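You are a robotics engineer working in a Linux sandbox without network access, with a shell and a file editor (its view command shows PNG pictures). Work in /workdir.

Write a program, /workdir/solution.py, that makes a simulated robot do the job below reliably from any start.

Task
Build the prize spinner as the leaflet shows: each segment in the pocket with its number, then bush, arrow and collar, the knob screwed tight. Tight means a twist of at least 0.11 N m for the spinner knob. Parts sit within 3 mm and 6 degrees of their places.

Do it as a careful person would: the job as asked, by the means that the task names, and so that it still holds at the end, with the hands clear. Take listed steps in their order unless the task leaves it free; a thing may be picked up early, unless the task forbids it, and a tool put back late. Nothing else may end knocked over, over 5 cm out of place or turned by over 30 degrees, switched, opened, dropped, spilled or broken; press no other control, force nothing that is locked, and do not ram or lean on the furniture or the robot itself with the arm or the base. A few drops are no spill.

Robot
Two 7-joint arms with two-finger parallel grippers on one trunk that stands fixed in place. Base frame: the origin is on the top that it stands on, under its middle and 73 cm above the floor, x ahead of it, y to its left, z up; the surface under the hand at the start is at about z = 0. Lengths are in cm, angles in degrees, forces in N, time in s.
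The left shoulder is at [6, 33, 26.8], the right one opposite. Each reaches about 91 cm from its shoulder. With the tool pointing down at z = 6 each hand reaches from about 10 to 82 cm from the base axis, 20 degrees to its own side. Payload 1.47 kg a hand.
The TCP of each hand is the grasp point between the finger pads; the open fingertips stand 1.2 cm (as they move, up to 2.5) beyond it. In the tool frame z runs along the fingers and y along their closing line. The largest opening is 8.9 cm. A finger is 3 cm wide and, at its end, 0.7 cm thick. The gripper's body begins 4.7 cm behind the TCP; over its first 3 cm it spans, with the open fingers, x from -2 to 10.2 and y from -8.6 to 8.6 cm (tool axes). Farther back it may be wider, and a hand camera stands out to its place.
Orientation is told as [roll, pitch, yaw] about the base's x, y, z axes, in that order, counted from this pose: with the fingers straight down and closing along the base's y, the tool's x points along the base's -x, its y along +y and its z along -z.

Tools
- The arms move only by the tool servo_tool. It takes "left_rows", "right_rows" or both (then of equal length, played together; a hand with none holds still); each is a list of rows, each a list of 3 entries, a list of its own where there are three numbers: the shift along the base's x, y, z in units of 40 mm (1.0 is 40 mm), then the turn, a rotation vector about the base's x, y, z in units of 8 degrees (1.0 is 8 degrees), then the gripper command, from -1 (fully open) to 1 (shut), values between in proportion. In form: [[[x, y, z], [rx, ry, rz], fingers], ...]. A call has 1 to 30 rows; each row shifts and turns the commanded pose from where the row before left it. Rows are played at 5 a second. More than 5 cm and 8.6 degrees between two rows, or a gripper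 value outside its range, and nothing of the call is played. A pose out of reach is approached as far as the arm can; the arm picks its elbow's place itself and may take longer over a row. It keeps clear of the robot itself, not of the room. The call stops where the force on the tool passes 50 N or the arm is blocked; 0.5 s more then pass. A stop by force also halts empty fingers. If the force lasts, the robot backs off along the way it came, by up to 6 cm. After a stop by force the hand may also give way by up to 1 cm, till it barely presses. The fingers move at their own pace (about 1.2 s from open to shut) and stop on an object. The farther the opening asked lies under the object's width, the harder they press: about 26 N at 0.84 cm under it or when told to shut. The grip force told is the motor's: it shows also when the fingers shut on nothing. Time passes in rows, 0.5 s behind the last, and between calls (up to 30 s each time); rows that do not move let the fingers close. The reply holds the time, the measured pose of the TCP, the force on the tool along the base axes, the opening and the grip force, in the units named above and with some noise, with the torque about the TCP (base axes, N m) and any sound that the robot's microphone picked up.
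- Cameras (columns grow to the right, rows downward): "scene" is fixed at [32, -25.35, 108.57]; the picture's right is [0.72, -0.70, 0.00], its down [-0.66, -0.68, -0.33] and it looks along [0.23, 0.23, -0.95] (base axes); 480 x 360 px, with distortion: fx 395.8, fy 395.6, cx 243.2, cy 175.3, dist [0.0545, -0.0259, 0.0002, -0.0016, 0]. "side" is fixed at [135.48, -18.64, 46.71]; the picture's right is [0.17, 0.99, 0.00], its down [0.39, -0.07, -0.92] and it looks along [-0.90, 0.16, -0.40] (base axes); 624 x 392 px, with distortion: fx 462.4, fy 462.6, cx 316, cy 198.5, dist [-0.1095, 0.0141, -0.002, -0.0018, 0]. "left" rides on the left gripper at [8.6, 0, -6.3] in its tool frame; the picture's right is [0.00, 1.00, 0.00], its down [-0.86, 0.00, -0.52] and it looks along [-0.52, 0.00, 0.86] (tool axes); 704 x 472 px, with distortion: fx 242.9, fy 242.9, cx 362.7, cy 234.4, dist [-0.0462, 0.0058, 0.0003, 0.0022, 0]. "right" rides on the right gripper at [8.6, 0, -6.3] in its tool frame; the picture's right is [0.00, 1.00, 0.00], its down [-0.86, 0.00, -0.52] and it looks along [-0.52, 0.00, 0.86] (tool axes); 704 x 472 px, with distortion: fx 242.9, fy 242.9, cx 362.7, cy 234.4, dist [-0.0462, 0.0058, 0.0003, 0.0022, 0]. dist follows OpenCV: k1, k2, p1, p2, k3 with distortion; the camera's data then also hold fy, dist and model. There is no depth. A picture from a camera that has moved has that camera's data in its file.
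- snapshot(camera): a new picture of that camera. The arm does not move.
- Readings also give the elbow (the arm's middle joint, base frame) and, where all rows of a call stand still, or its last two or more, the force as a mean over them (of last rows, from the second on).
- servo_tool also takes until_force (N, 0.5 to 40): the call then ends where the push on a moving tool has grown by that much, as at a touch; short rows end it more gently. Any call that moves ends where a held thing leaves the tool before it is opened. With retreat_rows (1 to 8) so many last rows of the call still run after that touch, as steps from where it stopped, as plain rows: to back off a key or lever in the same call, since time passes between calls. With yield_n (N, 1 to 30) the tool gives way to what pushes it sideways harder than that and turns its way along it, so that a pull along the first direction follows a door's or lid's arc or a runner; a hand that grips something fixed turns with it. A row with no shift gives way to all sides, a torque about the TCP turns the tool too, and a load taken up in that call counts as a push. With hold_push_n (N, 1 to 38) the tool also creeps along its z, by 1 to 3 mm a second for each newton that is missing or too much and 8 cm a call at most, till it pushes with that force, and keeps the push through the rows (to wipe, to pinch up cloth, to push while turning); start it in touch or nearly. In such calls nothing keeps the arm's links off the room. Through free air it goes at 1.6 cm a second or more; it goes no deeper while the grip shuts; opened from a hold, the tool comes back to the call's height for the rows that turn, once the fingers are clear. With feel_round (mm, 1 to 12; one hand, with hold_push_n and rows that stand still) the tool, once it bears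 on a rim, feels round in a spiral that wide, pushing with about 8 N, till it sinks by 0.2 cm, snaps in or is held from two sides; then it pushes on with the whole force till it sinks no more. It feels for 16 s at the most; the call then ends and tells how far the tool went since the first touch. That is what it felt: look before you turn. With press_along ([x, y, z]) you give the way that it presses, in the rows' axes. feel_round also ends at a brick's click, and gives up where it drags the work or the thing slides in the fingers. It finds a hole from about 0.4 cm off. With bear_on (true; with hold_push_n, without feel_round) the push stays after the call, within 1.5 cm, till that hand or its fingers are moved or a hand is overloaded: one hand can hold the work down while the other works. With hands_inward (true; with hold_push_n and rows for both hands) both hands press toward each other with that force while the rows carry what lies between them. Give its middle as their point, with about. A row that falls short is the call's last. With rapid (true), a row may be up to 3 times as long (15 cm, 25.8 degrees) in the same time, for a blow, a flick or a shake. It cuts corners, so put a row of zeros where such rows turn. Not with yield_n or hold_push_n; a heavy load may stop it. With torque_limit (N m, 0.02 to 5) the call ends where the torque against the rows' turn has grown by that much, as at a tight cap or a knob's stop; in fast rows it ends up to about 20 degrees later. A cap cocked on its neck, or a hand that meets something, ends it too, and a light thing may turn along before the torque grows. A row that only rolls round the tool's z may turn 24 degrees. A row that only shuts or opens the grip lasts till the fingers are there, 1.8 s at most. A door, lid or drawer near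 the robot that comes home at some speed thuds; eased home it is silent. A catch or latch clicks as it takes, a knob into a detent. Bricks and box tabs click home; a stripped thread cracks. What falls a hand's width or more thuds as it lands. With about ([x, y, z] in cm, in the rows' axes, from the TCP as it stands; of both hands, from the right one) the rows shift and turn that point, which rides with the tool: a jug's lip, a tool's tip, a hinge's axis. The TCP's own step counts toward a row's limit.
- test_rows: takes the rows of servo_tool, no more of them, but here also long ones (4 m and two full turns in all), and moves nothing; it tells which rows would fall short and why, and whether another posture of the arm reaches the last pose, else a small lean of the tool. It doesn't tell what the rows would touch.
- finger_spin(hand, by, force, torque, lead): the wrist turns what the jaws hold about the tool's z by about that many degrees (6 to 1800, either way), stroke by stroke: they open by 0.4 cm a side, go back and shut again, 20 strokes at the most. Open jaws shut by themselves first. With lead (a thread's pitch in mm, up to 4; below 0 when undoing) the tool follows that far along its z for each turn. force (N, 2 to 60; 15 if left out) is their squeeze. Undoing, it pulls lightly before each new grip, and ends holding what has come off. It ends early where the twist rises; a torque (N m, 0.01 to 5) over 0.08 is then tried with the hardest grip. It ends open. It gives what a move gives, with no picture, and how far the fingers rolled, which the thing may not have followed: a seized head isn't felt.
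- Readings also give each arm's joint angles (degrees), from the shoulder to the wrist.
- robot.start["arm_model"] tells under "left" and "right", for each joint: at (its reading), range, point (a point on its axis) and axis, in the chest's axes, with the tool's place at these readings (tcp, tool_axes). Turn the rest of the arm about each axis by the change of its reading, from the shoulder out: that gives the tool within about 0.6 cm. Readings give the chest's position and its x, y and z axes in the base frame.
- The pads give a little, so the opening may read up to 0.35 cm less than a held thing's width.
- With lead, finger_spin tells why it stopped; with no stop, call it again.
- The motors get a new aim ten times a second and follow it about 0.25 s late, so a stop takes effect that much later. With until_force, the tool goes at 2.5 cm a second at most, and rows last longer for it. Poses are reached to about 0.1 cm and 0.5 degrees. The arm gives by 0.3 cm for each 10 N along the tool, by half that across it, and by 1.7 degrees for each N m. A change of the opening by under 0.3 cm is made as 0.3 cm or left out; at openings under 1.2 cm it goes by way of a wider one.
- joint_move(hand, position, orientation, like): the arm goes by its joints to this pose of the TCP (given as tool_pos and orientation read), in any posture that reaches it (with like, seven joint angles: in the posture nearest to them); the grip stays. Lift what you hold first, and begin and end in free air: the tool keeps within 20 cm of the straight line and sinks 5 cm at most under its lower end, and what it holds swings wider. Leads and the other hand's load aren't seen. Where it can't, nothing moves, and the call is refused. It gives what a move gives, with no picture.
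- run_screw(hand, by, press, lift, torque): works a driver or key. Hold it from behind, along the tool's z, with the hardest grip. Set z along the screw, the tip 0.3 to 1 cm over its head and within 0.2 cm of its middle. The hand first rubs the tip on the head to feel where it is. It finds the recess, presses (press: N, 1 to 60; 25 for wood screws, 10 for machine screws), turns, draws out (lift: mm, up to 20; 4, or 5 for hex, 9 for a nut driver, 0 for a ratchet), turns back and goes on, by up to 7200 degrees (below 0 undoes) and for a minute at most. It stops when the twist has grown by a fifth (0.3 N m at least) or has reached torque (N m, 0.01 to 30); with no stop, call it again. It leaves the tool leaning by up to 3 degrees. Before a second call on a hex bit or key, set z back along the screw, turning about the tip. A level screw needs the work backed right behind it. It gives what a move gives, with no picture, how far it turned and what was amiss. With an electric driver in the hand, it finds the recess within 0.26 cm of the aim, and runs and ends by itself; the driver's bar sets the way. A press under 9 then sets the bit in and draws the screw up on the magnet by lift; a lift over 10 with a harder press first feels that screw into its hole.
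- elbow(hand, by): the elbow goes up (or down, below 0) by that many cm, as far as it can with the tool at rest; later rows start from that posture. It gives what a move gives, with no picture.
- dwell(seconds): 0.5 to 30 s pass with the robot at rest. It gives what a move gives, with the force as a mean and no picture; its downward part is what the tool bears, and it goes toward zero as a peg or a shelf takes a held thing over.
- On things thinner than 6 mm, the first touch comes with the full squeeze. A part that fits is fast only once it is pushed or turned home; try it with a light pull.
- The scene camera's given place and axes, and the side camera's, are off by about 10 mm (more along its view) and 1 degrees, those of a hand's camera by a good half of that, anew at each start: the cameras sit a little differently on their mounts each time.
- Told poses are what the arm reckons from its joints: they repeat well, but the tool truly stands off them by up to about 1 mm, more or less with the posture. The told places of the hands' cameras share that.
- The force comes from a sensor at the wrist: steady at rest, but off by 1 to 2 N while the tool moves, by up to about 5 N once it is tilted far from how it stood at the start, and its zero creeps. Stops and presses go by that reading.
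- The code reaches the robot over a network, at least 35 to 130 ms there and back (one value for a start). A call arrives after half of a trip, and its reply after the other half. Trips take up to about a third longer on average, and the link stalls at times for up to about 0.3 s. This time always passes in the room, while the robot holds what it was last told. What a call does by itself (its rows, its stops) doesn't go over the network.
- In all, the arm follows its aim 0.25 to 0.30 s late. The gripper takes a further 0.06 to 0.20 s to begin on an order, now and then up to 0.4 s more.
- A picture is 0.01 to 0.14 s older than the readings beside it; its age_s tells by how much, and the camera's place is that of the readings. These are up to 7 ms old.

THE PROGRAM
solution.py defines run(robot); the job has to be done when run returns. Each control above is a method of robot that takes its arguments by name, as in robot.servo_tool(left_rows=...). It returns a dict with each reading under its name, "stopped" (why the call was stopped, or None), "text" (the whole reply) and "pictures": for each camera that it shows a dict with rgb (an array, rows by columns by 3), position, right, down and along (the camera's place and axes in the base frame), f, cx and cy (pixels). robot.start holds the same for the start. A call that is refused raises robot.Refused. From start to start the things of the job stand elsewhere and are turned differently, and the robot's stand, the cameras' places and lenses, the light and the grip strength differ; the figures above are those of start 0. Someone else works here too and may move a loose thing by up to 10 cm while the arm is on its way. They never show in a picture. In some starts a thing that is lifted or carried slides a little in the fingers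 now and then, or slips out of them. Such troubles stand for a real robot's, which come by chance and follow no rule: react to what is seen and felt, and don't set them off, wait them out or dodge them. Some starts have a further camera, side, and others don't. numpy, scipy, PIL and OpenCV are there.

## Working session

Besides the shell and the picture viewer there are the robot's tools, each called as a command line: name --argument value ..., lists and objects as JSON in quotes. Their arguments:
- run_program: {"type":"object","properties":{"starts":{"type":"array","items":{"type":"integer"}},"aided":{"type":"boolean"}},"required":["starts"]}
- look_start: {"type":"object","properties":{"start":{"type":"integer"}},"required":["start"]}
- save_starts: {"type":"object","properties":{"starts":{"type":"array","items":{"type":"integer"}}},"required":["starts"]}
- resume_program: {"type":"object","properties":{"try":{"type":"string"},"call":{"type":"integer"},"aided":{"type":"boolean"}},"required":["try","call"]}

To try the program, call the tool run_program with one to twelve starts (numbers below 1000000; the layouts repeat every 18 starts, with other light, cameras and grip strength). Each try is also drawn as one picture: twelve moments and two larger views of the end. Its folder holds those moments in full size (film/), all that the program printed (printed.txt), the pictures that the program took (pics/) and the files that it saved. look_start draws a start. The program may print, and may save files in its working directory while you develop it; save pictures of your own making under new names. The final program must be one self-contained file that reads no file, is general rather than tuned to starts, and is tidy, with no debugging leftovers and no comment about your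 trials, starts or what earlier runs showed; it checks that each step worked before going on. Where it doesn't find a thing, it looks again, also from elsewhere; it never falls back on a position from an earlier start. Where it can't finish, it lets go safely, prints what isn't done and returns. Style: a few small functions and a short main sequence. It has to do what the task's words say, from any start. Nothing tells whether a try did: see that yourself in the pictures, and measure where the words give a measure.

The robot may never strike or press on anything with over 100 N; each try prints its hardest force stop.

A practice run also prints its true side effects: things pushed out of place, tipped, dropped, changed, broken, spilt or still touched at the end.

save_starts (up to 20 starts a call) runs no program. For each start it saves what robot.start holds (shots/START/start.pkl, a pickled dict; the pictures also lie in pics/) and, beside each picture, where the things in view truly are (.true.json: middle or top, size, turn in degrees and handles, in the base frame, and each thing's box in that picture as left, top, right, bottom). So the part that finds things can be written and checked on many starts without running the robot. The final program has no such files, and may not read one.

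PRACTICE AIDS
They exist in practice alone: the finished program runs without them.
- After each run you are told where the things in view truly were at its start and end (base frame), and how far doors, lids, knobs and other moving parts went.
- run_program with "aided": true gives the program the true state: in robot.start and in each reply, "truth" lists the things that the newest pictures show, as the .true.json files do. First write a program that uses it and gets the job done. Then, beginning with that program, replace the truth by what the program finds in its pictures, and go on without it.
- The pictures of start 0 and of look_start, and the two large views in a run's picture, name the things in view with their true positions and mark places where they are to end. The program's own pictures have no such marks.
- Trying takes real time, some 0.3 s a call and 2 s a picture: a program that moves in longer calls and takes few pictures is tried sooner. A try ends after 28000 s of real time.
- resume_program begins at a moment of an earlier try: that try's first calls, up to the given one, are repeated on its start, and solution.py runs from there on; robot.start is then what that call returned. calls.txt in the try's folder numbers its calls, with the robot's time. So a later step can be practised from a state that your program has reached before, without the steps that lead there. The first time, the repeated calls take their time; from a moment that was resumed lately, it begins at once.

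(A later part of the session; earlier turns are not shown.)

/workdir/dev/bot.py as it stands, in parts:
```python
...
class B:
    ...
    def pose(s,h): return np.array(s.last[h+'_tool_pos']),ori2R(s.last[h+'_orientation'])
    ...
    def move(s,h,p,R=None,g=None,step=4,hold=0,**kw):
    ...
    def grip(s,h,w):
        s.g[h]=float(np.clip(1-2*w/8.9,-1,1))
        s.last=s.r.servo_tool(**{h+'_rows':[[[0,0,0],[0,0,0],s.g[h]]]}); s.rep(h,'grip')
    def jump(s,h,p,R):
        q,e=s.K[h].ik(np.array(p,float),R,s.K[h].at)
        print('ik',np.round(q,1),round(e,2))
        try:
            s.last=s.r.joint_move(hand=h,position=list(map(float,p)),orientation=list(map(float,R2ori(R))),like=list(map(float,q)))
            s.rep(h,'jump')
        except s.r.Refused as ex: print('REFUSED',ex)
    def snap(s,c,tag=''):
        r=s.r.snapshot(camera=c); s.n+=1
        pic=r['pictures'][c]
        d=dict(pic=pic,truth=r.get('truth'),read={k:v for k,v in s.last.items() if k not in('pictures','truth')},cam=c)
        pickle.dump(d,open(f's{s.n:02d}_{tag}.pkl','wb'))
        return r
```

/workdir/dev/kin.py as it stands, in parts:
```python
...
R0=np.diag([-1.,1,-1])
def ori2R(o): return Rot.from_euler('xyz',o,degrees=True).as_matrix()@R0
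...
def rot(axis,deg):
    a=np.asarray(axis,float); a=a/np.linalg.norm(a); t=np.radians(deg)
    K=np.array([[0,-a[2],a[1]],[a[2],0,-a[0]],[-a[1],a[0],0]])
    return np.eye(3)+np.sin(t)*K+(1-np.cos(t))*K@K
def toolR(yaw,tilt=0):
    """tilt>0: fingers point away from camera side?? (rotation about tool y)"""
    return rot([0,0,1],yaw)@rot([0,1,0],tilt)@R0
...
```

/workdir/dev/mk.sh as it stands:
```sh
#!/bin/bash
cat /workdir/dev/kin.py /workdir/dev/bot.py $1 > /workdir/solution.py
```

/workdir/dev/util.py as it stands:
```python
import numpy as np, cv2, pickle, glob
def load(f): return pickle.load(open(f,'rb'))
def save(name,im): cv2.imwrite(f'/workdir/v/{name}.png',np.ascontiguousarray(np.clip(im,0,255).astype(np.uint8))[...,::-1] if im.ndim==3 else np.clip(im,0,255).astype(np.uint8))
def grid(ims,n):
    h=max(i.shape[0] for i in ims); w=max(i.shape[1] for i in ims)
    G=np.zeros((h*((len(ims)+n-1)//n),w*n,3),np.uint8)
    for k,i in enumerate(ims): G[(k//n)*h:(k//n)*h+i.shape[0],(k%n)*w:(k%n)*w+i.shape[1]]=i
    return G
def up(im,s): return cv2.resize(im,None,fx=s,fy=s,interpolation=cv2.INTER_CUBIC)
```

View /workdir/v/leaf.png

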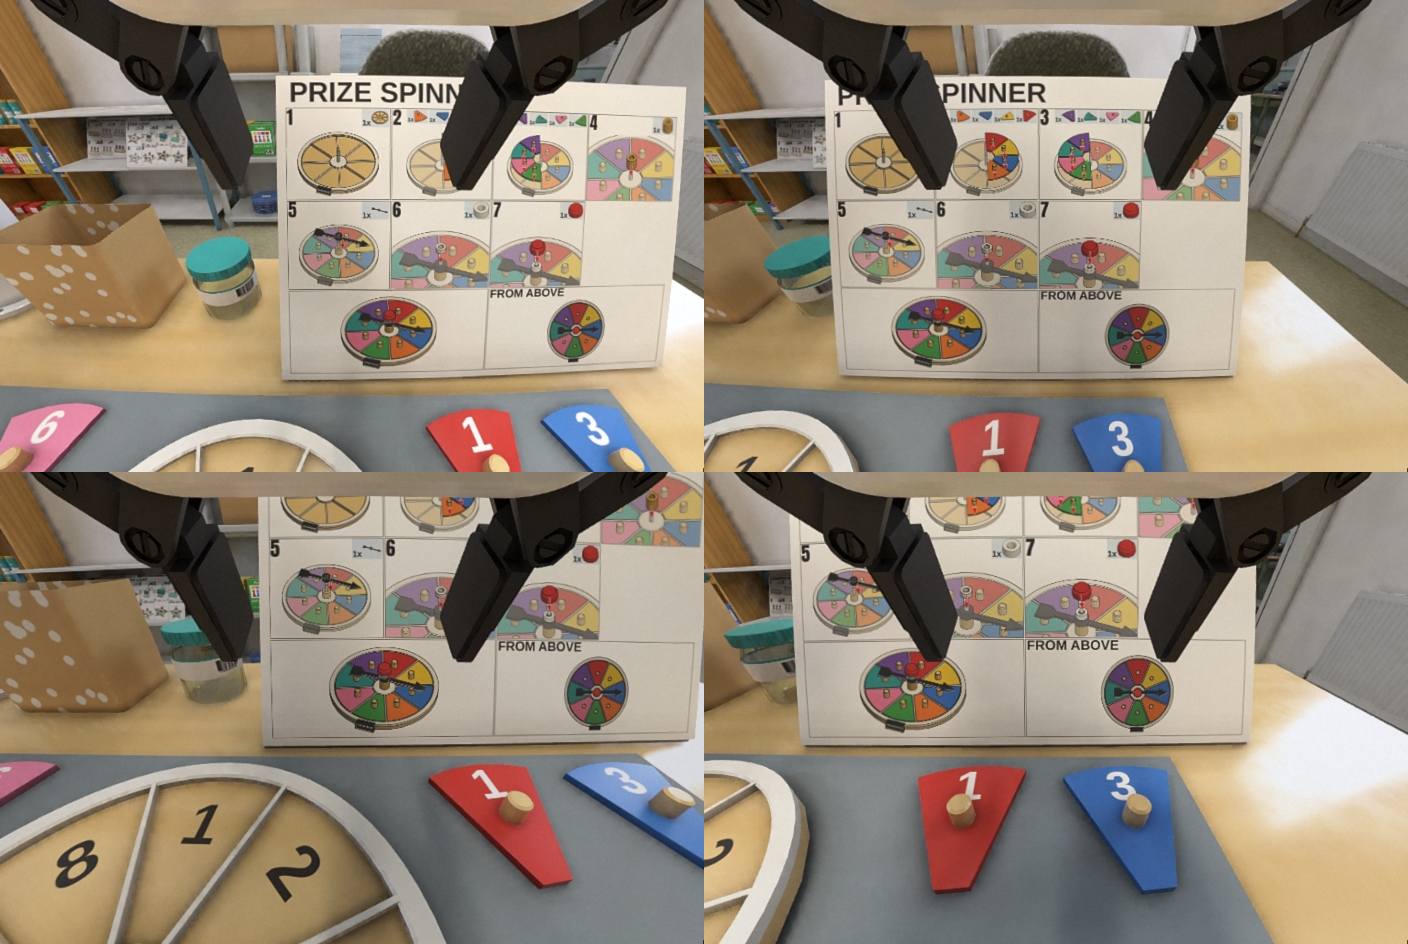

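```bash
cd /workdir; python3 - <<'EOF'
import sys; sys.path.insert(0,'dev')
from util import *
L=lambda n: load(glob.glob(f'runs/003_start0/s{n:02d}*')[0])['pic']['rgb']
save('parts',grid([L(10),L(11),L(12),L(13),L(14),L(15)],2))
save('base',grid([L(6),L(7),L(8),L(9)],2))
EOF
```

```text
(no output)
```

View /workdir/v/parts.png

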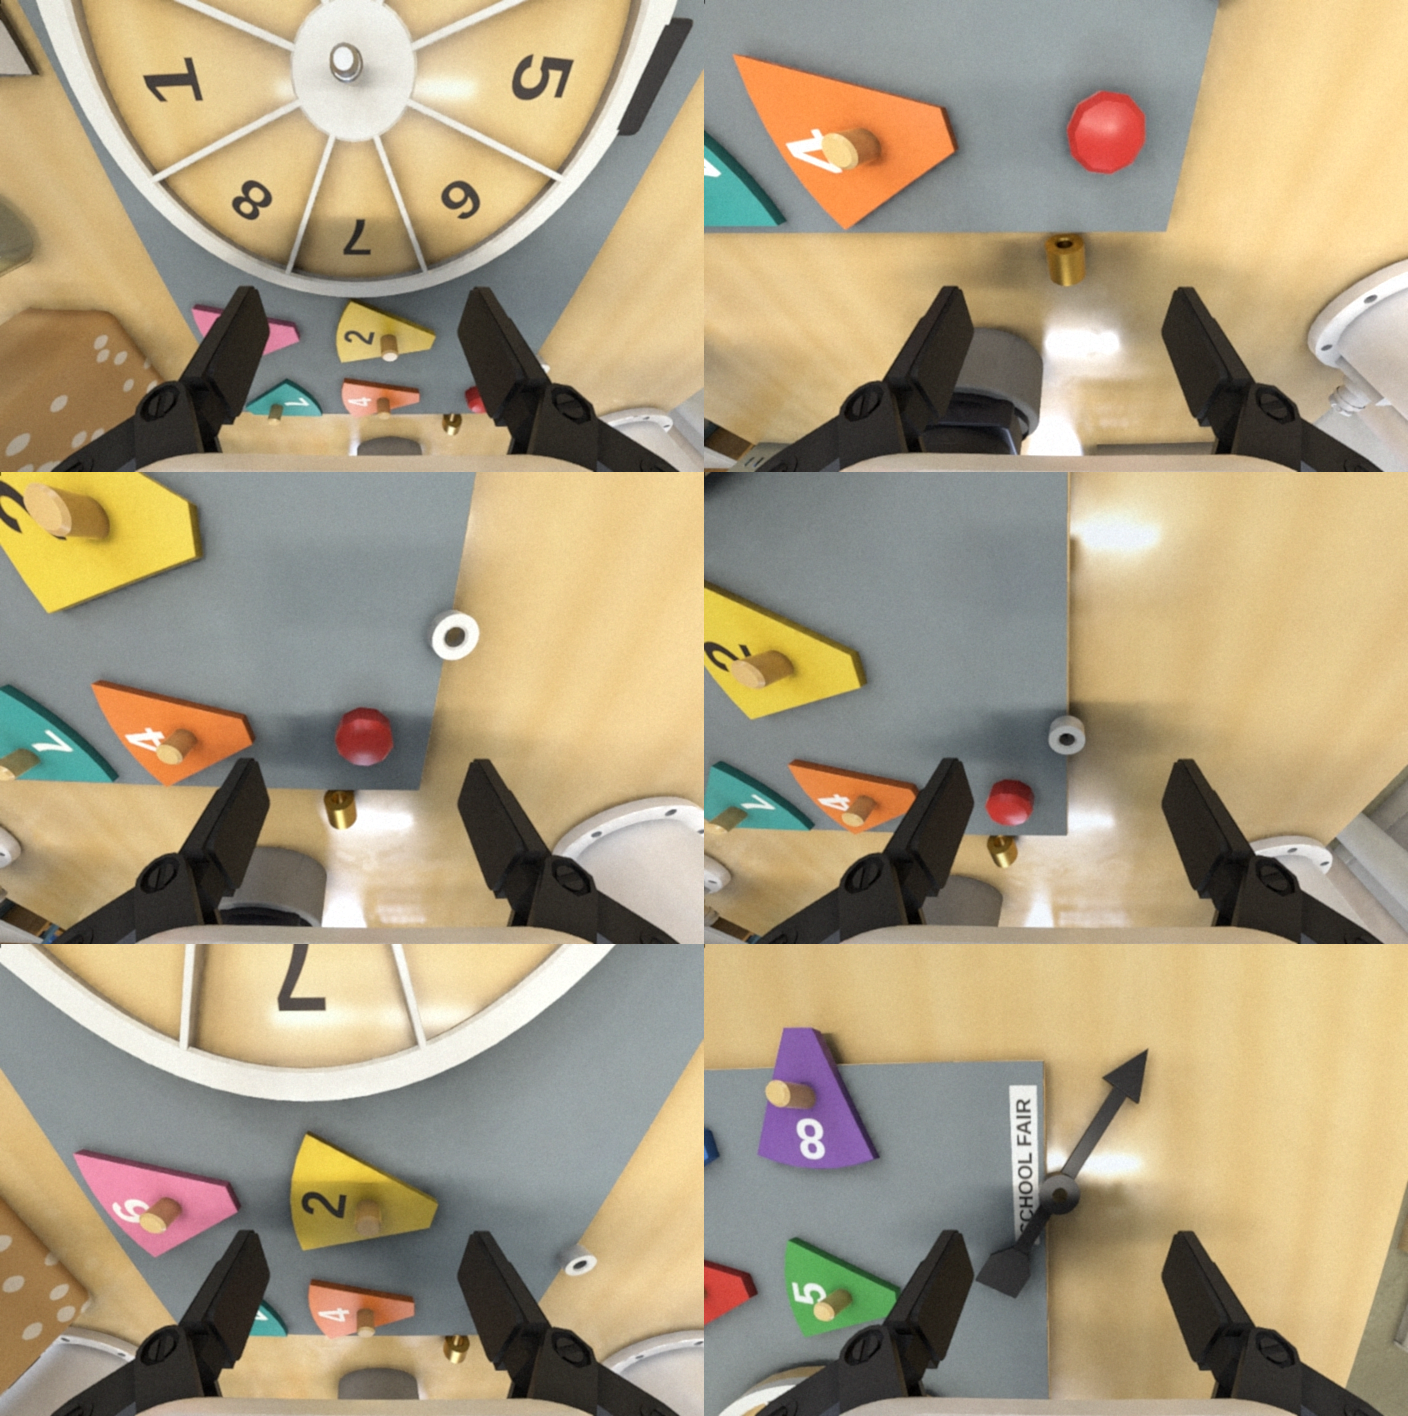

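View /workdir/v/base.png

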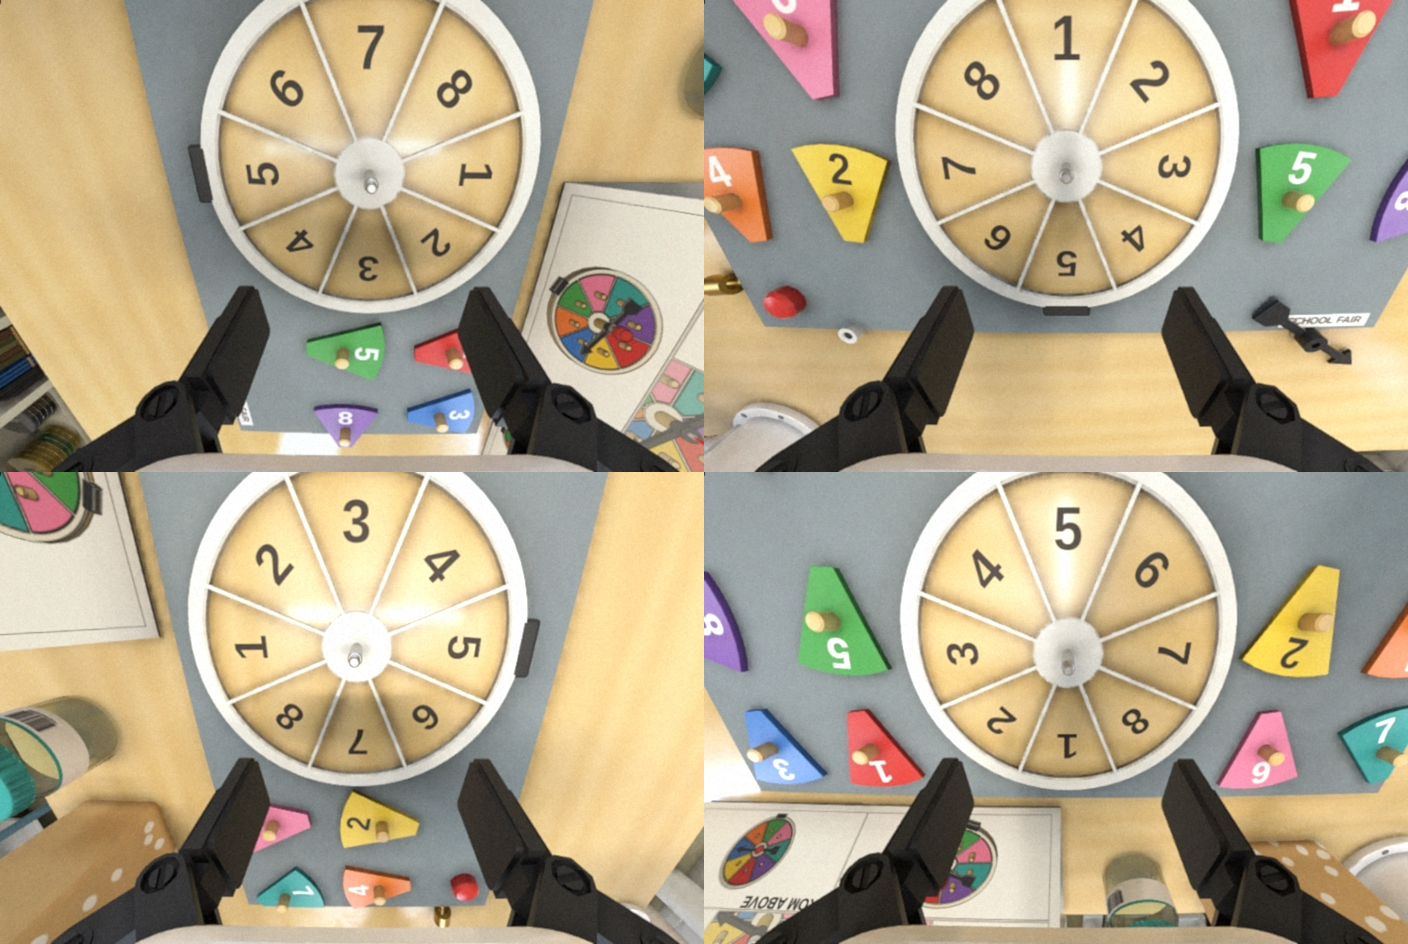

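```bash
cd /workdir; python3 - <<'EOF'
import sys; sys.path.insert(0,'dev')
from util import *
L=lambda n: load(glob.glob(f'runs/003_start0/s{n:02d}*')[0])['pic']['rgb']
def c(im,x,y,r=40,s=4): return up(im[max(0,y-r):y+r,max(0,x-r):x+r],s)
I=lambda f: cv2.imread(f)[...,::-1]
ims=[c(L(10),348,62),c(L(11),362,258),c(L(11),402,132,50,3.2),c(L(12),455,163),c(L(15),355,250),c(I('runs/002_start0/pics/017_right.png'),370,225),c(L(11),145,148),c(L(13),362,262)]
save('zoom',grid(ims,4))
save('fing',grid([L(n)[200:,180:540] for n in (17,18,19,20,21,22)],3))
EOF
```

```text
(no output)
```

View /workdir/v/zoom.png

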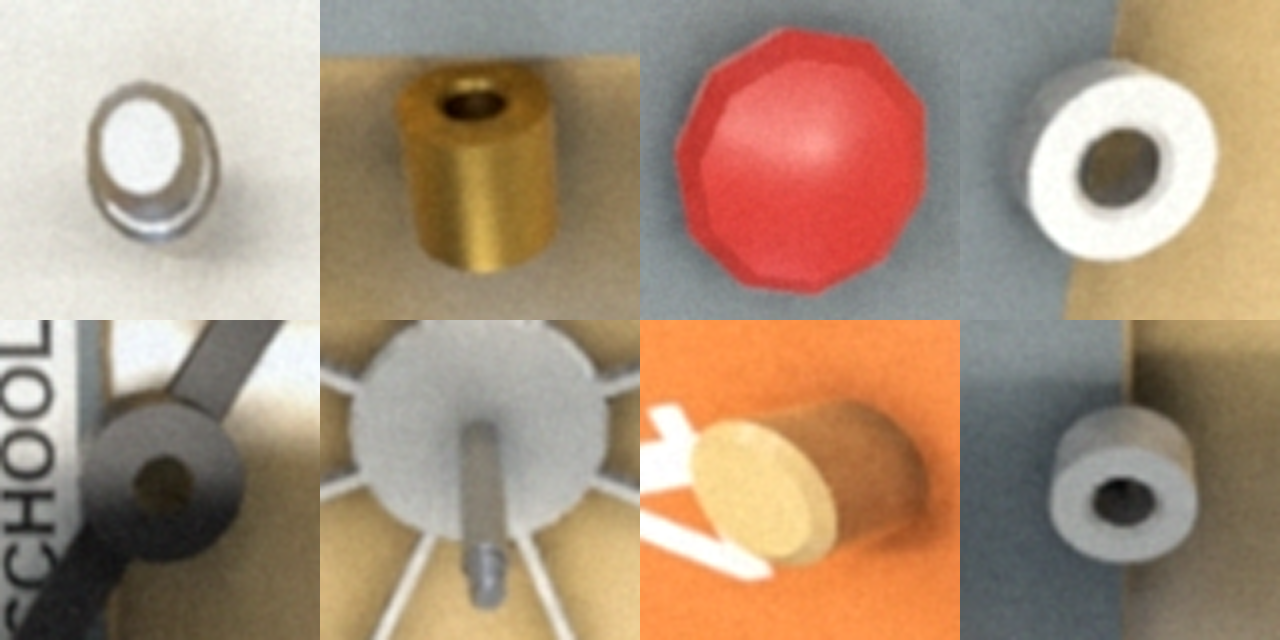

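View /workdir/v/fing.png

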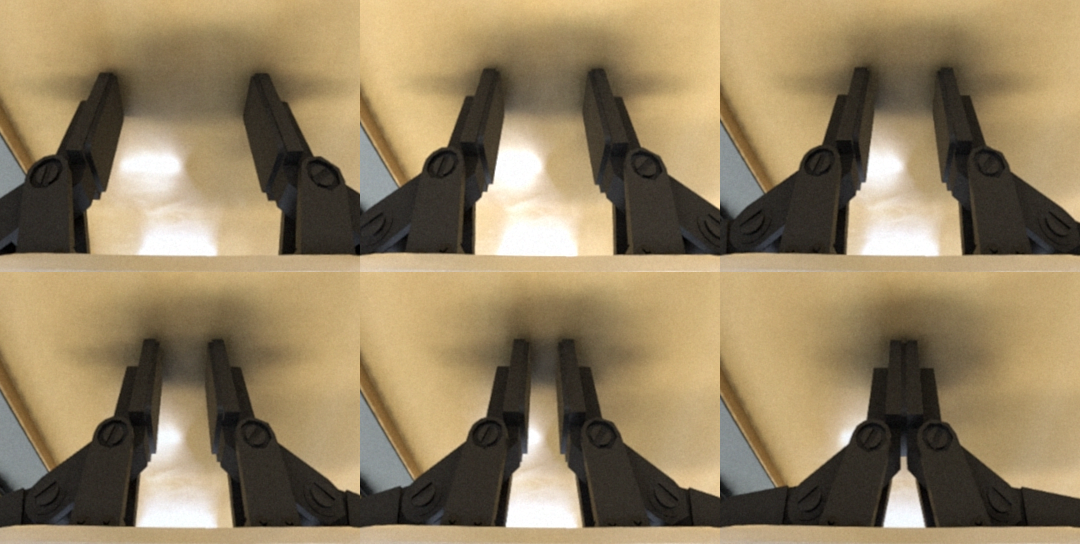

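```bash
cd /workdir
cat > dev/vis0.py <<'EOF'
import numpy as np, cv2
from scipy.spatial.transform import Rotation as Rot
from scipy.optimize import least_squares
from scipy.ndimage import gaussian_filter1d
class View:
    def __init__(s,pic):
        s.rgb=pic['rgb'].astype(np.float32); s.pic=pic
        R=np.array([pic['right'],pic['down'],pic['along']]).T
        u,_,vt=np.linalg.svd(R); s.R0=u@vt; s.p0=np.array(pic['position'],float); s.set(np.zeros(6))
    def set(s,c):
        s.R=s.R0@Rot.from_rotvec(c[3:],degrees=True).as_matrix(); s.p=s.p0+s.R0@c[:3]
    def proj(s,P):
        Q=(np.asarray(P)-s.p)@s.R; z=np.maximum(Q[...,2],0.5); x=Q[...,0]/z; y=Q[...,1]/z
        k1,k2,p1,p2,k3=s.pic['dist']; r2=np.minimum(x*x+y*y,5); d=1+r2*(k1+r2*(k2+r2*k3))
        return np.stack([s.pic['f']*(x*d+2*p1*x*y+p2*(r2+2*x*x))+s.pic['cx'],s.pic['fy']*(y*d+p1*(r2+2*y*y)+2*p2*x*y)+s.pic['cy']],-1)
    def ray(s,uv):
        K=np.array([[s.pic['f'],0,s.pic['cx']],[0,s.pic['fy'],s.pic['cy']],[0,0,1]])
        n=cv2.undistortPoints(np.array(uv,float).reshape(-1,1,2),K,np.array(s.pic['dist'],float)).reshape(-1,2)
        return np.c_[n,np.ones(len(n))]@s.R.T
    def onz(s,uv,z):
        d=s.ray(uv); return s.p+d*((z-s.p[2])/d[:,2:])
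    def ortho(s,c,z,half,res,img=None):
        g=np.arange(-half,half,1/res); X,Y=np.meshgrid(c[0]+g,c[1]-g)
        uv=s.proj(np.stack([X,Y,np.full_like(X,z)],-1)).astype(np.float32)
        return cv2.remap(s.rgb if img is None else img,uv[...,0],uv[...,1],cv2.INTER_CUBIC)
def edges(img,uv,n,L):
    t=np.arange(-L-2,L+2.01,0.5); tan=n[:,::-1]*[1,-1]
    prof=0
    for k in(-1,0,1):
        q=(uv[:,None]+t[None,:,None]*n[:,None]+k*tan[:,None]).astype(np.float32)
        prof=prof+cv2.remap(img,q[...,0],q[...,1],cv2.INTER_LINEAR,borderMode=cv2.BORDER_REPLICATE)/3
    g=-gaussian_filter1d(prof,1.2,axis=1,order=1)*2
    w=g*np.exp(-0.5*(t/(0.8*L))**2); i=np.clip(w[:,3:-3].argmax(1)+3,1,len(t)-2); r=np.arange(len(i))
    for _ in range(2): i=np.clip(i+(g[r,i+1]>g[r,i])*1-(g[r,i-1]>g[r,i])*1,1,len(t)-2)
    a,b,c=g[r,i-1],g[r,i],g[r,i+1]
    off=t[i]+0.5*np.clip(0.5*(a-c)/np.minimum(a-2*b+c,-1e-6),-1,1)
    return off,b
EOF
cat > dev/t1.py <<'EOF'
import sys; sys.path.insert(0,'dev')
from util import *; from vis0 import *; from kin import *
np.set_printoptions(precision=3,suppress=True,linewidth=150)
D=[load(glob.glob(f'runs/003_start0/s{n:02d}*')[0]) for n in (6,7,8,9,10)]
V=[View(d['pic']) for d in D]
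for d,v in zip(D,V):
    R=ori2R(d['read']['right_orientation']); print(R.T@(v.p0-d['read']['right_tool_pos']),(R.T@v.R0)[:,2])
def model(g):
    x,y,z,yaw,Ro,Ri,Rh,dzh,dzr,w=g
    P=[];N=[];T=[];G=[]
    a=np.radians(np.arange(0,360,3)+1.5); e=np.c_[np.cos(a),np.sin(a),0*a]; t=np.c_[-np.sin(a),np.cos(a),0*a]
    ok=np.abs((np.degrees(a))%45-22.5)>4
    for k,(r,s,dz,m) in enumerate(((Ro,1,0,np.abs(np.degrees(a)-270)>15),(Ri,-1,0,ok),(Rh,1,dzh,np.abs((np.degrees(a))%45-22.5)>10))):
        P.append((e*r+[0,0,dz])[m]);N.append(s*e[m]);T.append(t[m]);G+= [k]*m.sum()
    for k in range(8):
        b=np.radians(22.5+45*k); e=np.array([np.cos(b),np.sin(b),0]); t=np.array([-np.sin(b),np.cos(b),0]); rr=np.linspace(3.2,10.2,12)[:,None]
        for s in(1,-1):
            P.append(rr*e+s*w/2*t+[0,0,dzr]);N.append(np.tile(s*t,(12,1)));T.append(np.tile(e,(12,1)));G+=[3]*12
    R=rot([0,0,1],yaw)
    return np.vstack(P)@R.T+[x,y,z],np.vstack(N)@R.T,np.vstack(T)@R.T,np.array(G)
g=np.array([48,3.8,2.9,0,12.2,11,2.4,0,0,0.25]); c=np.zeros(6)
for L in (12,12,8,6,4,3,2,2,2):
    obs=[]
    for v in V:
        v.set(c); P,N,T,G=model(g); uv=v.proj(P); tt=v.proj(P+0.05*T)-uv; n=tt[:,::-1]*[1,-1]; n/=np.linalg.norm(n,axis=1)[:,None]
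        n*=np.sign(((v.proj(P+0.05*N)-uv)*n).sum(1))[:,None]
        W=v.rgb.min(2); dark=cv2.dilate((v.rgb.max(2)<70).astype(np.uint8),np.ones((9,9)))
        off,st=edges(W,uv,n,L); m=(uv[:,0]>4)&(uv[:,0]<700)&(uv[:,1]>4)&(uv[:,1]<440)&(st>4)
        ui=np.clip(uv.astype(int),0,[703,471]); m&=dark[ui[:,1],ui[:,0]]==0
        obs.append((m,(uv+off[:,None]*n)[m],n[m]))
    def res(x,parts=False):
        gg=x[6:].copy()
        if L>4: gg[4:]=g[4:]
        P=model(gg)[0]; r=[]
        for v,(m,q,n) in zip(V,obs):
            v.set(x[:6]); r.append(((v.proj(P[m])-q)*n).sum(1))
        if parts: return r
        return np.concatenate(r+[(x[6:]-g)*0.01,[(x[8]-2.9)*0]])
    s=least_squares(res,np.r_[c,g],loss='cauchy',f_scale=max(0.4,L/6)); c=s.x[:6]; g=s.x[6:]
    print(L,c,g,np.median(np.abs(s.fun)))
for r,(m,_,_) in zip(res(s.x,True),obs): print([ (np.round(np.mean(r[G[m]==k]),2),np.round(np.std(r[G[m]==k]),2)) for k in range(4)])
np.save('dev/c0.npy',c)
EOF
python3 dev/t1.py
```

```text
[ 8.636  0.007 -6.306] [-0.518  0.001  0.856]
[ 8.635  0.005 -6.296] [-0.516  0.     0.856]
[ 8.568 -0.02  -6.305] [-0.517  0.     0.856]
[ 8.637  0.017 -6.293] [-0.518  0.     0.855]
[ 8.582 -0.016 -6.32 ] [-0.516 -0.     0.857]
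12 [-0.046  0.217 -0.113  0.147  0.07  -0.154] [47.993  4.311  2.982 -0.058 12.2   11.     2.4    0.     0.     0.25 ] 0.48878936696163056
12 [-0.05   0.252 -0.161  0.184  0.061 -0.083] [47.995  4.311  3.044 -0.125 12.2   11.     2.4    0.     0.     0.25 ] 0.4980842602657697
8 [-0.052  0.261 -0.171  0.197  0.059 -0.054] [47.995  4.311  3.057 -0.154 12.2   11.     2.4    0.     0.     0.25 ] 0.4976756520531489
6 [-0.054  0.268 -0.177  0.208  0.052 -0.006] [47.996  4.311  3.066 -0.2   12.2   11.     2.4    0.     0.     0.25 ] 0.4987039260787156
4 [-0.041  0.189 -0.072  0.128  0.051 -0.141] [47.996  4.312  2.921 -0.081 12.249 10.96   2.474  0.201 -0.078  0.29 ] 0.2245319182995761
3 [-0.048  0.287 -0.217  0.205  0.074 -0.159] [47.996  4.31   3.095 -0.058 12.243 10.955  2.459  0.392  0.034  0.288] 0.2192444175824804
2 [-0.05   0.299 -0.232  0.218  0.082 -0.173] [47.996  4.31   3.112 -0.044 12.244 10.956  2.459  0.408  0.046  0.288] 0.2160481427358863
2 [-0.049  0.298 -0.231  0.218  0.081 -0.172] [47.996  4.31   3.111 -0.045 12.244 10.956  2.458  0.408  0.045  0.288] 0.21615416396823767
2 [-0.049  0.298 -0.231  0.218  0.081 -0.173] [47.996  4.31   3.11  -0.045 12.244 10.956  2.459  0.408  0.045  0.288] 0.21534058619791316
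[(np.float64(-0.15), np.float64(0.21)), (np.float64(0.17), np.float64(0.12)), (np.float64(0.06), np.float64(0.51)), (np.float64(0.04), np.float64(0.25))]
[(np.float64(0.07), np.float64(0.19)), (np.float64(0.0), np.float64(0.25)), (np.float64(-0.11), np.float64(0.68)), (np.float64(0.0), np.float64(0.18))]
[(np.float64(0.02), np.float64(0.4)), (np.float64(-0.02), np.float64(0.22)), (np.float64(0.24), np.float64(0.37)), (np.float64(0.01), np.float64(0.4))]
[(np.float64(0.16), np.float64(0.12)), (np.float64(-0.08), np.float64(0.42)), (np.float64(-0.29), np.float64(0.93)), (np.float64(-0.01), np.float64(0.34))]
[(np.float64(-0.29), np.float64(0.25)), (np.float64(-0.24), np.float64(0.14)), (np.float64(0.01), np.float64(1.26)), (np.float64(-0.02), np.float64(0.2))]
```

```bash
cd /workdir; cat > dev/t2.py <<'EOF'
import sys; sys.path.insert(0,'dev')
from util import *; from vis0 import *; from kin import *
c=np.load('dev/c0.npy')
def VV(n):
    v=View(load(glob.glob(f'runs/003_start0/s{n:02d}*')[0])['pic']); v.set(c); return v
def o(n,cen,z,half,res):
    im=np.clip(VV(n).ortho(cen,z,half,res),0,255).astype(np.uint8)
    for k in range(-int(half),int(half)+1):
        p=int(round((half+k)*res))
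        for j in range(-int(half),int(half)+1):
            q=int(round((half+j)*res)); cv2.circle(im,(p,q),1,(0,0,255) if k or j else (255,0,0),-1)
    return im
save('o',grid([o(11,(19,2),1.5,5.5,50),o(15,(79.8,1.7),1.5,5.5,50),o(15,(75.2,-14.1),1.4,10,27.5),o(10,(48,4.3),3.1,5.5,50)],2))
EOF
python3 dev/t2.py
```

```text
(no output)
```

View /workdir/v/o.png

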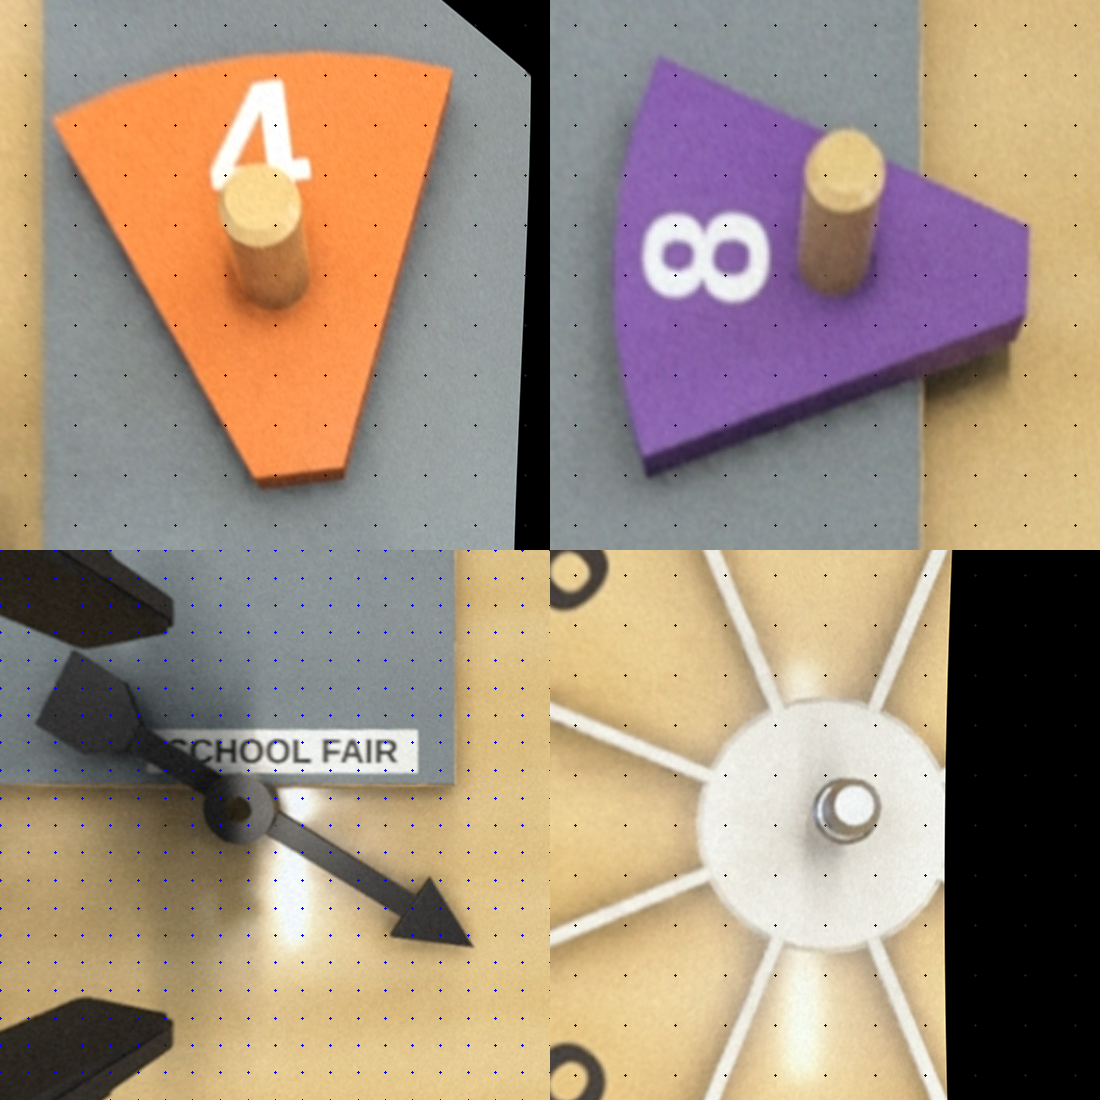

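```bash
cd /workdir; cat > dev/t3.py <<'EOF'
import sys; sys.path.insert(0,'dev')
from util import *; from vis0 import *; from kin import *
out=[]
for s,cam,h in [(3,'scene','right'),(10,'scene','right'),(1,'side','right'),(2,'side','left'),(5,'side','right'),(7,'side','left'),(12,'scene','right'),(17,'scene','right')]:
    st=load(f'shots/{s}/start.pkl'); v=View(st['pictures'][cam]); p=np.array(st[h+'_tool_pos']); R=ori2R(st[h+'_orientation'])
    c=v.proj(p+[0,0,10]).astype(int); im=np.pad(st['pictures'][cam]['rgb'],((80,80),(80,80),(0,0)))[c[1]:c[1]+160,c[0]:c[0]+160]; im=up(im,2.2)
    for q in [(0,0,0),(8.6,0,-6.3),(-10,0,-10),(10,0,-10),(0,0,-15),(0,0,-24.7),(-10,0,-15),(10,0,-15),(15,0,-15)]:
        u=(v.proj(p+R@q)-c+80)*2.2; cv2.circle(im,tuple(map(int,u)),2,(255,0,0) if q[0]>0 else (0,0,255) if q[0]<0 else (0,200,0),-1)
    out.append(im); print(s,cam,v.p.round())
save('o',grid(out,4))
EOF
python3 dev/t3.py; python3 -c "
import pickle
for s in range(18): print(pickle.load(open(f'shots/{s}/start.pkl','rb'))['pictures']['side']['position'].round(),end='')"
```

```text
3 scene [ 43.   9. 108.]
10 scene [ 47.  14. 106.]
1 side [130. -30.  52.]
2 side [136. -22.  43.]
5 side [134. -24.  39.]
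7 side [118. -65.  32.]
12 scene [ 73. -28. 107.]
17 scene [ 31.  35. 137.]
[135. -19.  47.][130. -30.  52.][136. -22.  43.][107. -61.  47.][127. -48.  49.][134. -24.  39.][116. -56.  56.][118. -65.  32.][108. -65.  37.][130. -83.  68.][127. -13.  52.][137. -28.  37.][115. -68.  44.][136. -19.  39.][156. -55.  69.][132. -22.  40.][122. -49.  42.][119. -61.  37.]
```

View /workdir/v/o.png

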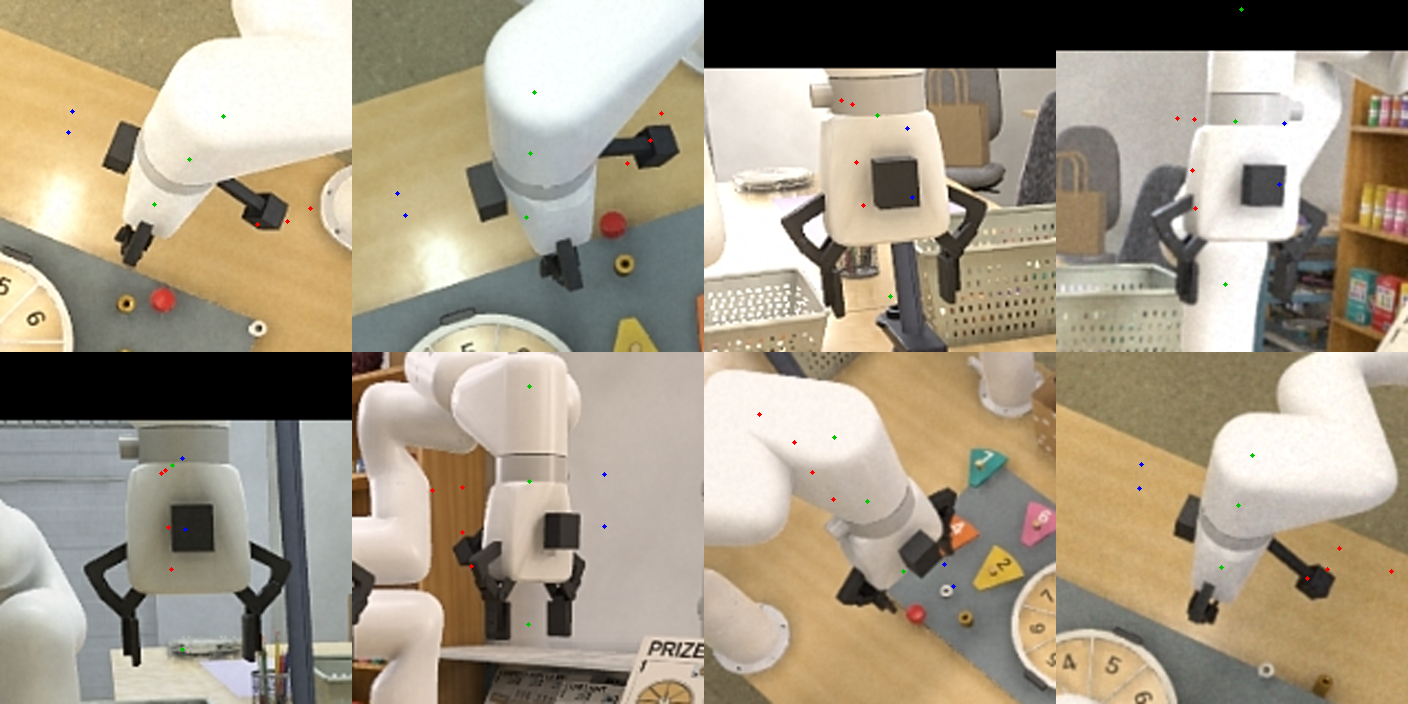

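```bash
cd /workdir; cat > dev/e2.py <<'EOF'
def run(robot):
    b=B(robot); h='right'
    b.jump('right',[33,-6,14],toolR(-180))
    b.jump('left',[33,20,26],toolR(270))
    b.move('left',[33,16,24],toolR(270,-45),hold=2); b.snap('left','hand')
    b.grip('right',1.4); b.snap('left','hand')
    b.move('right',[33,-6,14],toolR(-90),hold=2); b.snap('left','hand')
    b.grip('right',8.9); b.snap('left','hand')
    b.move('left',[33,20,30],toolR(270))
    b.jump('left',[30,32,42],toolR(180))
    b.jump('right',[48,-3,14],toolR(-120))
    cmd=np.array([48,-3,14.])
    for d in [(0,0,0),(0,0,-3),(0.05,0,0),(0.05,0,0),(0,0.05,0),(0,-0.1,0),(0,0,-2),(3,0,0),(0,0,3),(-3,1,0),(0,0,-3)]:
        cmd=cmd+d
        b.last=robot.servo_tool(right_rows=[[list(np.array(d)/4),[0,0,0],-1]])
        e=[np.round(b.pose(h)[0]-cmd,2),b.last[h+'_orientation']]
        for k in range(2):
            b.last=robot.dwell(seconds=0.6); e+=[np.round(b.pose(h)[0]-cmd,2),b.last[h+'_orientation']]
        print('settle',d,*e)
    b.grip(h,1.3)
    C=np.array([48,4.31,0])
    for name,off,yaw in [('floor',(0,-7,0),-180),('rim',(-8.2,-8.2,0),-135),('hub',(0,-1.7,0),-180),('spindle',(0,1.0,0),-180),('board',(-10,-13,0),-180)]:
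        if name=='hub': b.grip(h,0)
        b.move(h,C+off+[0,0,13],toolR(yaw))
        z={'floor':6,'rim':6.5,'hub':7,'spindle':12,'board':4.5}[name]
        if name=='spindle': off=(0,0,0)
        b.move(h,C+off+[0,0,z],toolR(yaw))
        b.move(h,C+off+[0,0,z-3],toolR(yaw),step=0.12,until_force=2); print(name,b.pose(h)[0][2])
        b.move(h,C+off+[0,0,13],toolR(yaw))
    print('.\n'*60)
EOF
dev/mk.sh dev/e2.py
```

```text
(no output)
```

run_program --starts '[0]'

```text
start 0: the program ran to its end; ended at 95 s after 69 calls; force stops 1, the hardest at 50 N; side effects: none; picture: runs/004_start0/film.png
truly, at the start (base frame, cm): red spinner segment middle [66.5, 13.5, 2.0], turned 6.0 degrees; yellow spinner segment middle [29.5, 2.0, 2.0], turned -8.0 degrees; blue spinner segment middle [77.0, 13.5, 2.0], turned 4.0 degrees; orange spinner segment middle [19.0, 2.0, 2.0], turned 7.0 degrees; green spinner segment middle [66.5, 2.0, 2.0], turned -5.0 degrees; pink spinner segment middle [29.5, 13.5, 2.0], turned 8.0 degrees; teal spinner segment middle [17.3, 13.4, 2.0], turned -158.0 degrees; purple spinner segment middle [79.8, 1.7, 2.0], turned 88.0 degrees; spinner bush middle [12.4, -7.1, 1.0], turned -85.0 degrees; spinner arrow middle [75.2, -14.1, 1.4], turned -32.0 degrees; spinner collar middle [25.0, -12.6, 1.4], turned -112.0 degrees; spinner knob middle [19.3, -8.7, 1.8], turned 101.0 degrees; favour jar lid middle [40.0, 31.5, 8.1], turned 180.0 degrees; favour jar middle [40.0, 31.5, 4.3], turned -180.0 degrees; kraft party bag middle [24.0, 31.5, 5.9]; prize spinner base middle [48.0, 3.8, 4.7], turned 0.0 degrees
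truly, at the end (base frame, cm): red spinner segment middle [66.5, 13.5, 2.0], turned 6.0 degrees; yellow spinner segment middle [29.5, 2.0, 2.0], turned -8.0 degrees; blue spinner segment middle [77.0, 13.5, 2.0], turned 4.0 degrees; orange spinner segment middle [19.0, 2.0, 2.0], turned 7.0 degrees; green spinner segment middle [66.5, 2.0, 2.0], turned -5.0 degrees; pink spinner segment middle [29.5, 13.5, 2.0], turned 8.0 degrees; teal spinner segment middle [17.3, 13.4, 2.0], turned -158.0 degrees; purple spinner segment middle [79.8, 1.7, 2.0], turned 88.0 degrees; spinner bush middle [12.4, -7.1, 1.0], turned -85.0 degrees; spinner arrow middle [75.2, -14.1, 1.4], turned -32.0 degrees; spinner collar middle [25.0, -12.6, 1.4], turned -112.0 degrees; spinner knob middle [19.3, -8.7, 1.8], turned 101.0 degrees; prize spinner base middle [48.0, 3.8, 4.7], turned 0.0 degrees; spinner kit board middle [48.0, 3.3, 0.5], turned 0.0 degrees; favour jar lid middle [40.0, 31.5, 8.1], turned 180.0 degrees; kraft party bag middle [24.0, 31.5, 5.9]
, 0.08, 0.0] w 0.0 0.0 q [44.0, 21.3, -4.1, 105.8, 2.0, 52.9, 39.0] None ['stops so far: 1, the hardest at 50 N']
move t 84.0 right [47.96, 5.38, 12.97] [0.3, 0.3, -179.8] F [0.2, -0.5, 0.4] T [0.08, 0.03, 0.0] w 0.0 0.0 q [45.6, 24.5, -3.4, 101.2, 1.3, 54.3, 41.4] None ['stops so far: 1, the hardest at 50 N']
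move t 84.8 right [48.0, 4.21, 12.01] [-0.1, 0.0, 179.8] F [0.0, -0.2, 0.4] T [0.03, 0.01, 0.0] w 0.0 0.0 q [44.6, 23.9, -3.5, 103.8, 2.0, 52.3, 40.4] None ['stops so far: 1, the hardest at 50 N']
move t 87.6 right [48.06, 4.23, 10.87] [-0.1, -0.1, 179.7] F [0.1, -0.5, 1.1] T [0.04, 0.04, 0.0] w 0.0 0.1 q [44.5, 24.9, -3.4, 104.3, 2.0, 50.9, 40.4] stopped in row 12 (right hand): the force on the tool changed by as much as was asked; the commanded pose now lies on the row's line, as far along as the tool got ['stops so far: 1, the hardest at 50 N', "stopped in row 12 (right hand): the force on the tool changed by as much as was asked; the commanded pose now lies on the row's line, as far along as the tool got"]
spindle 10.87
move t 88.5 right [47.96, 4.29, 13.0] [-0.1, 0.0, -179.7] F [0.2, -0.4, 0.1] T [0.06, 0.05, -0.01] w 0.0 0.0 q [44.5, 23.1, -3.3, 103.2, 1.7, 53.7, 40.2] None ['stops so far: 1, the hardest at 50 N']
move t 90.2 right [37.99, -8.71, 13.01] [-0.2, 0.0, -179.8] F [0.2, -0.6, 0.4] T [0.09, 0.03, 0.0] w 0.0 0.0 q [41.8, -4.7, -4.6, 139.7, -0.4, 44.8, 37.2] None ['stops so far: 1, the hardest at 50 N']
move t 91.3 right [38.04, -8.64, 4.46] [0.0, -0.2, 179.7] F [0.1, 0.0, 0.6] T [0.0, 0.01, 0.01] w 0.0 0.2 q [41.2, 7.6, -3.9, 142.8, 1.3, 29.7, 36.5] None ['stops so far: 1, the hardest at 50 N']
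move t 94.2 right [38.02, -8.64, 3.32] [0.0, -0.1, 179.8] F [-0.1, -1.2, 1.6] T [0.02, 0.01, -0.01] w 0.0 1.0 q [41.1, 9.4, -3.8, 143.1, 1.5, 27.5, 36.3] stopped in row 12 (right hand): the force on the tool changed by as much as was asked; the commanded pose now lies on the row's line, as far along as the tool got ['stops so far: 1, the hardest at 50 N', "stopped in row 12 (right hand): the force on the tool changed by as much as was asked; the commanded pose now lies on the row's line, as far along as the tool got"]
board 3.32
move t 95.4 right [37.91, -8.74, 12.97] [0.3, 0.3, -179.8] F [0.2, -0.4, 0.0] T [0.05, 0.04, 0.01] w 0.0 0.0 q [40.9, -4.8, -3.5, 139.9, -0.9, 44.9, 37.8] None ['stops so far: 1, the hardest at 50 N']
.
.
.
.
.
.
.
.
.
.
.
.
.
.
.
.
.
.
.
.
.
.
.
.
.
.
.
.
.
.
.
.
.
.
.
.
.
.
.
.
.
.
.
.
.
.
.
.
.
.
.
.
.
.
.
.
.
.
.
.
```

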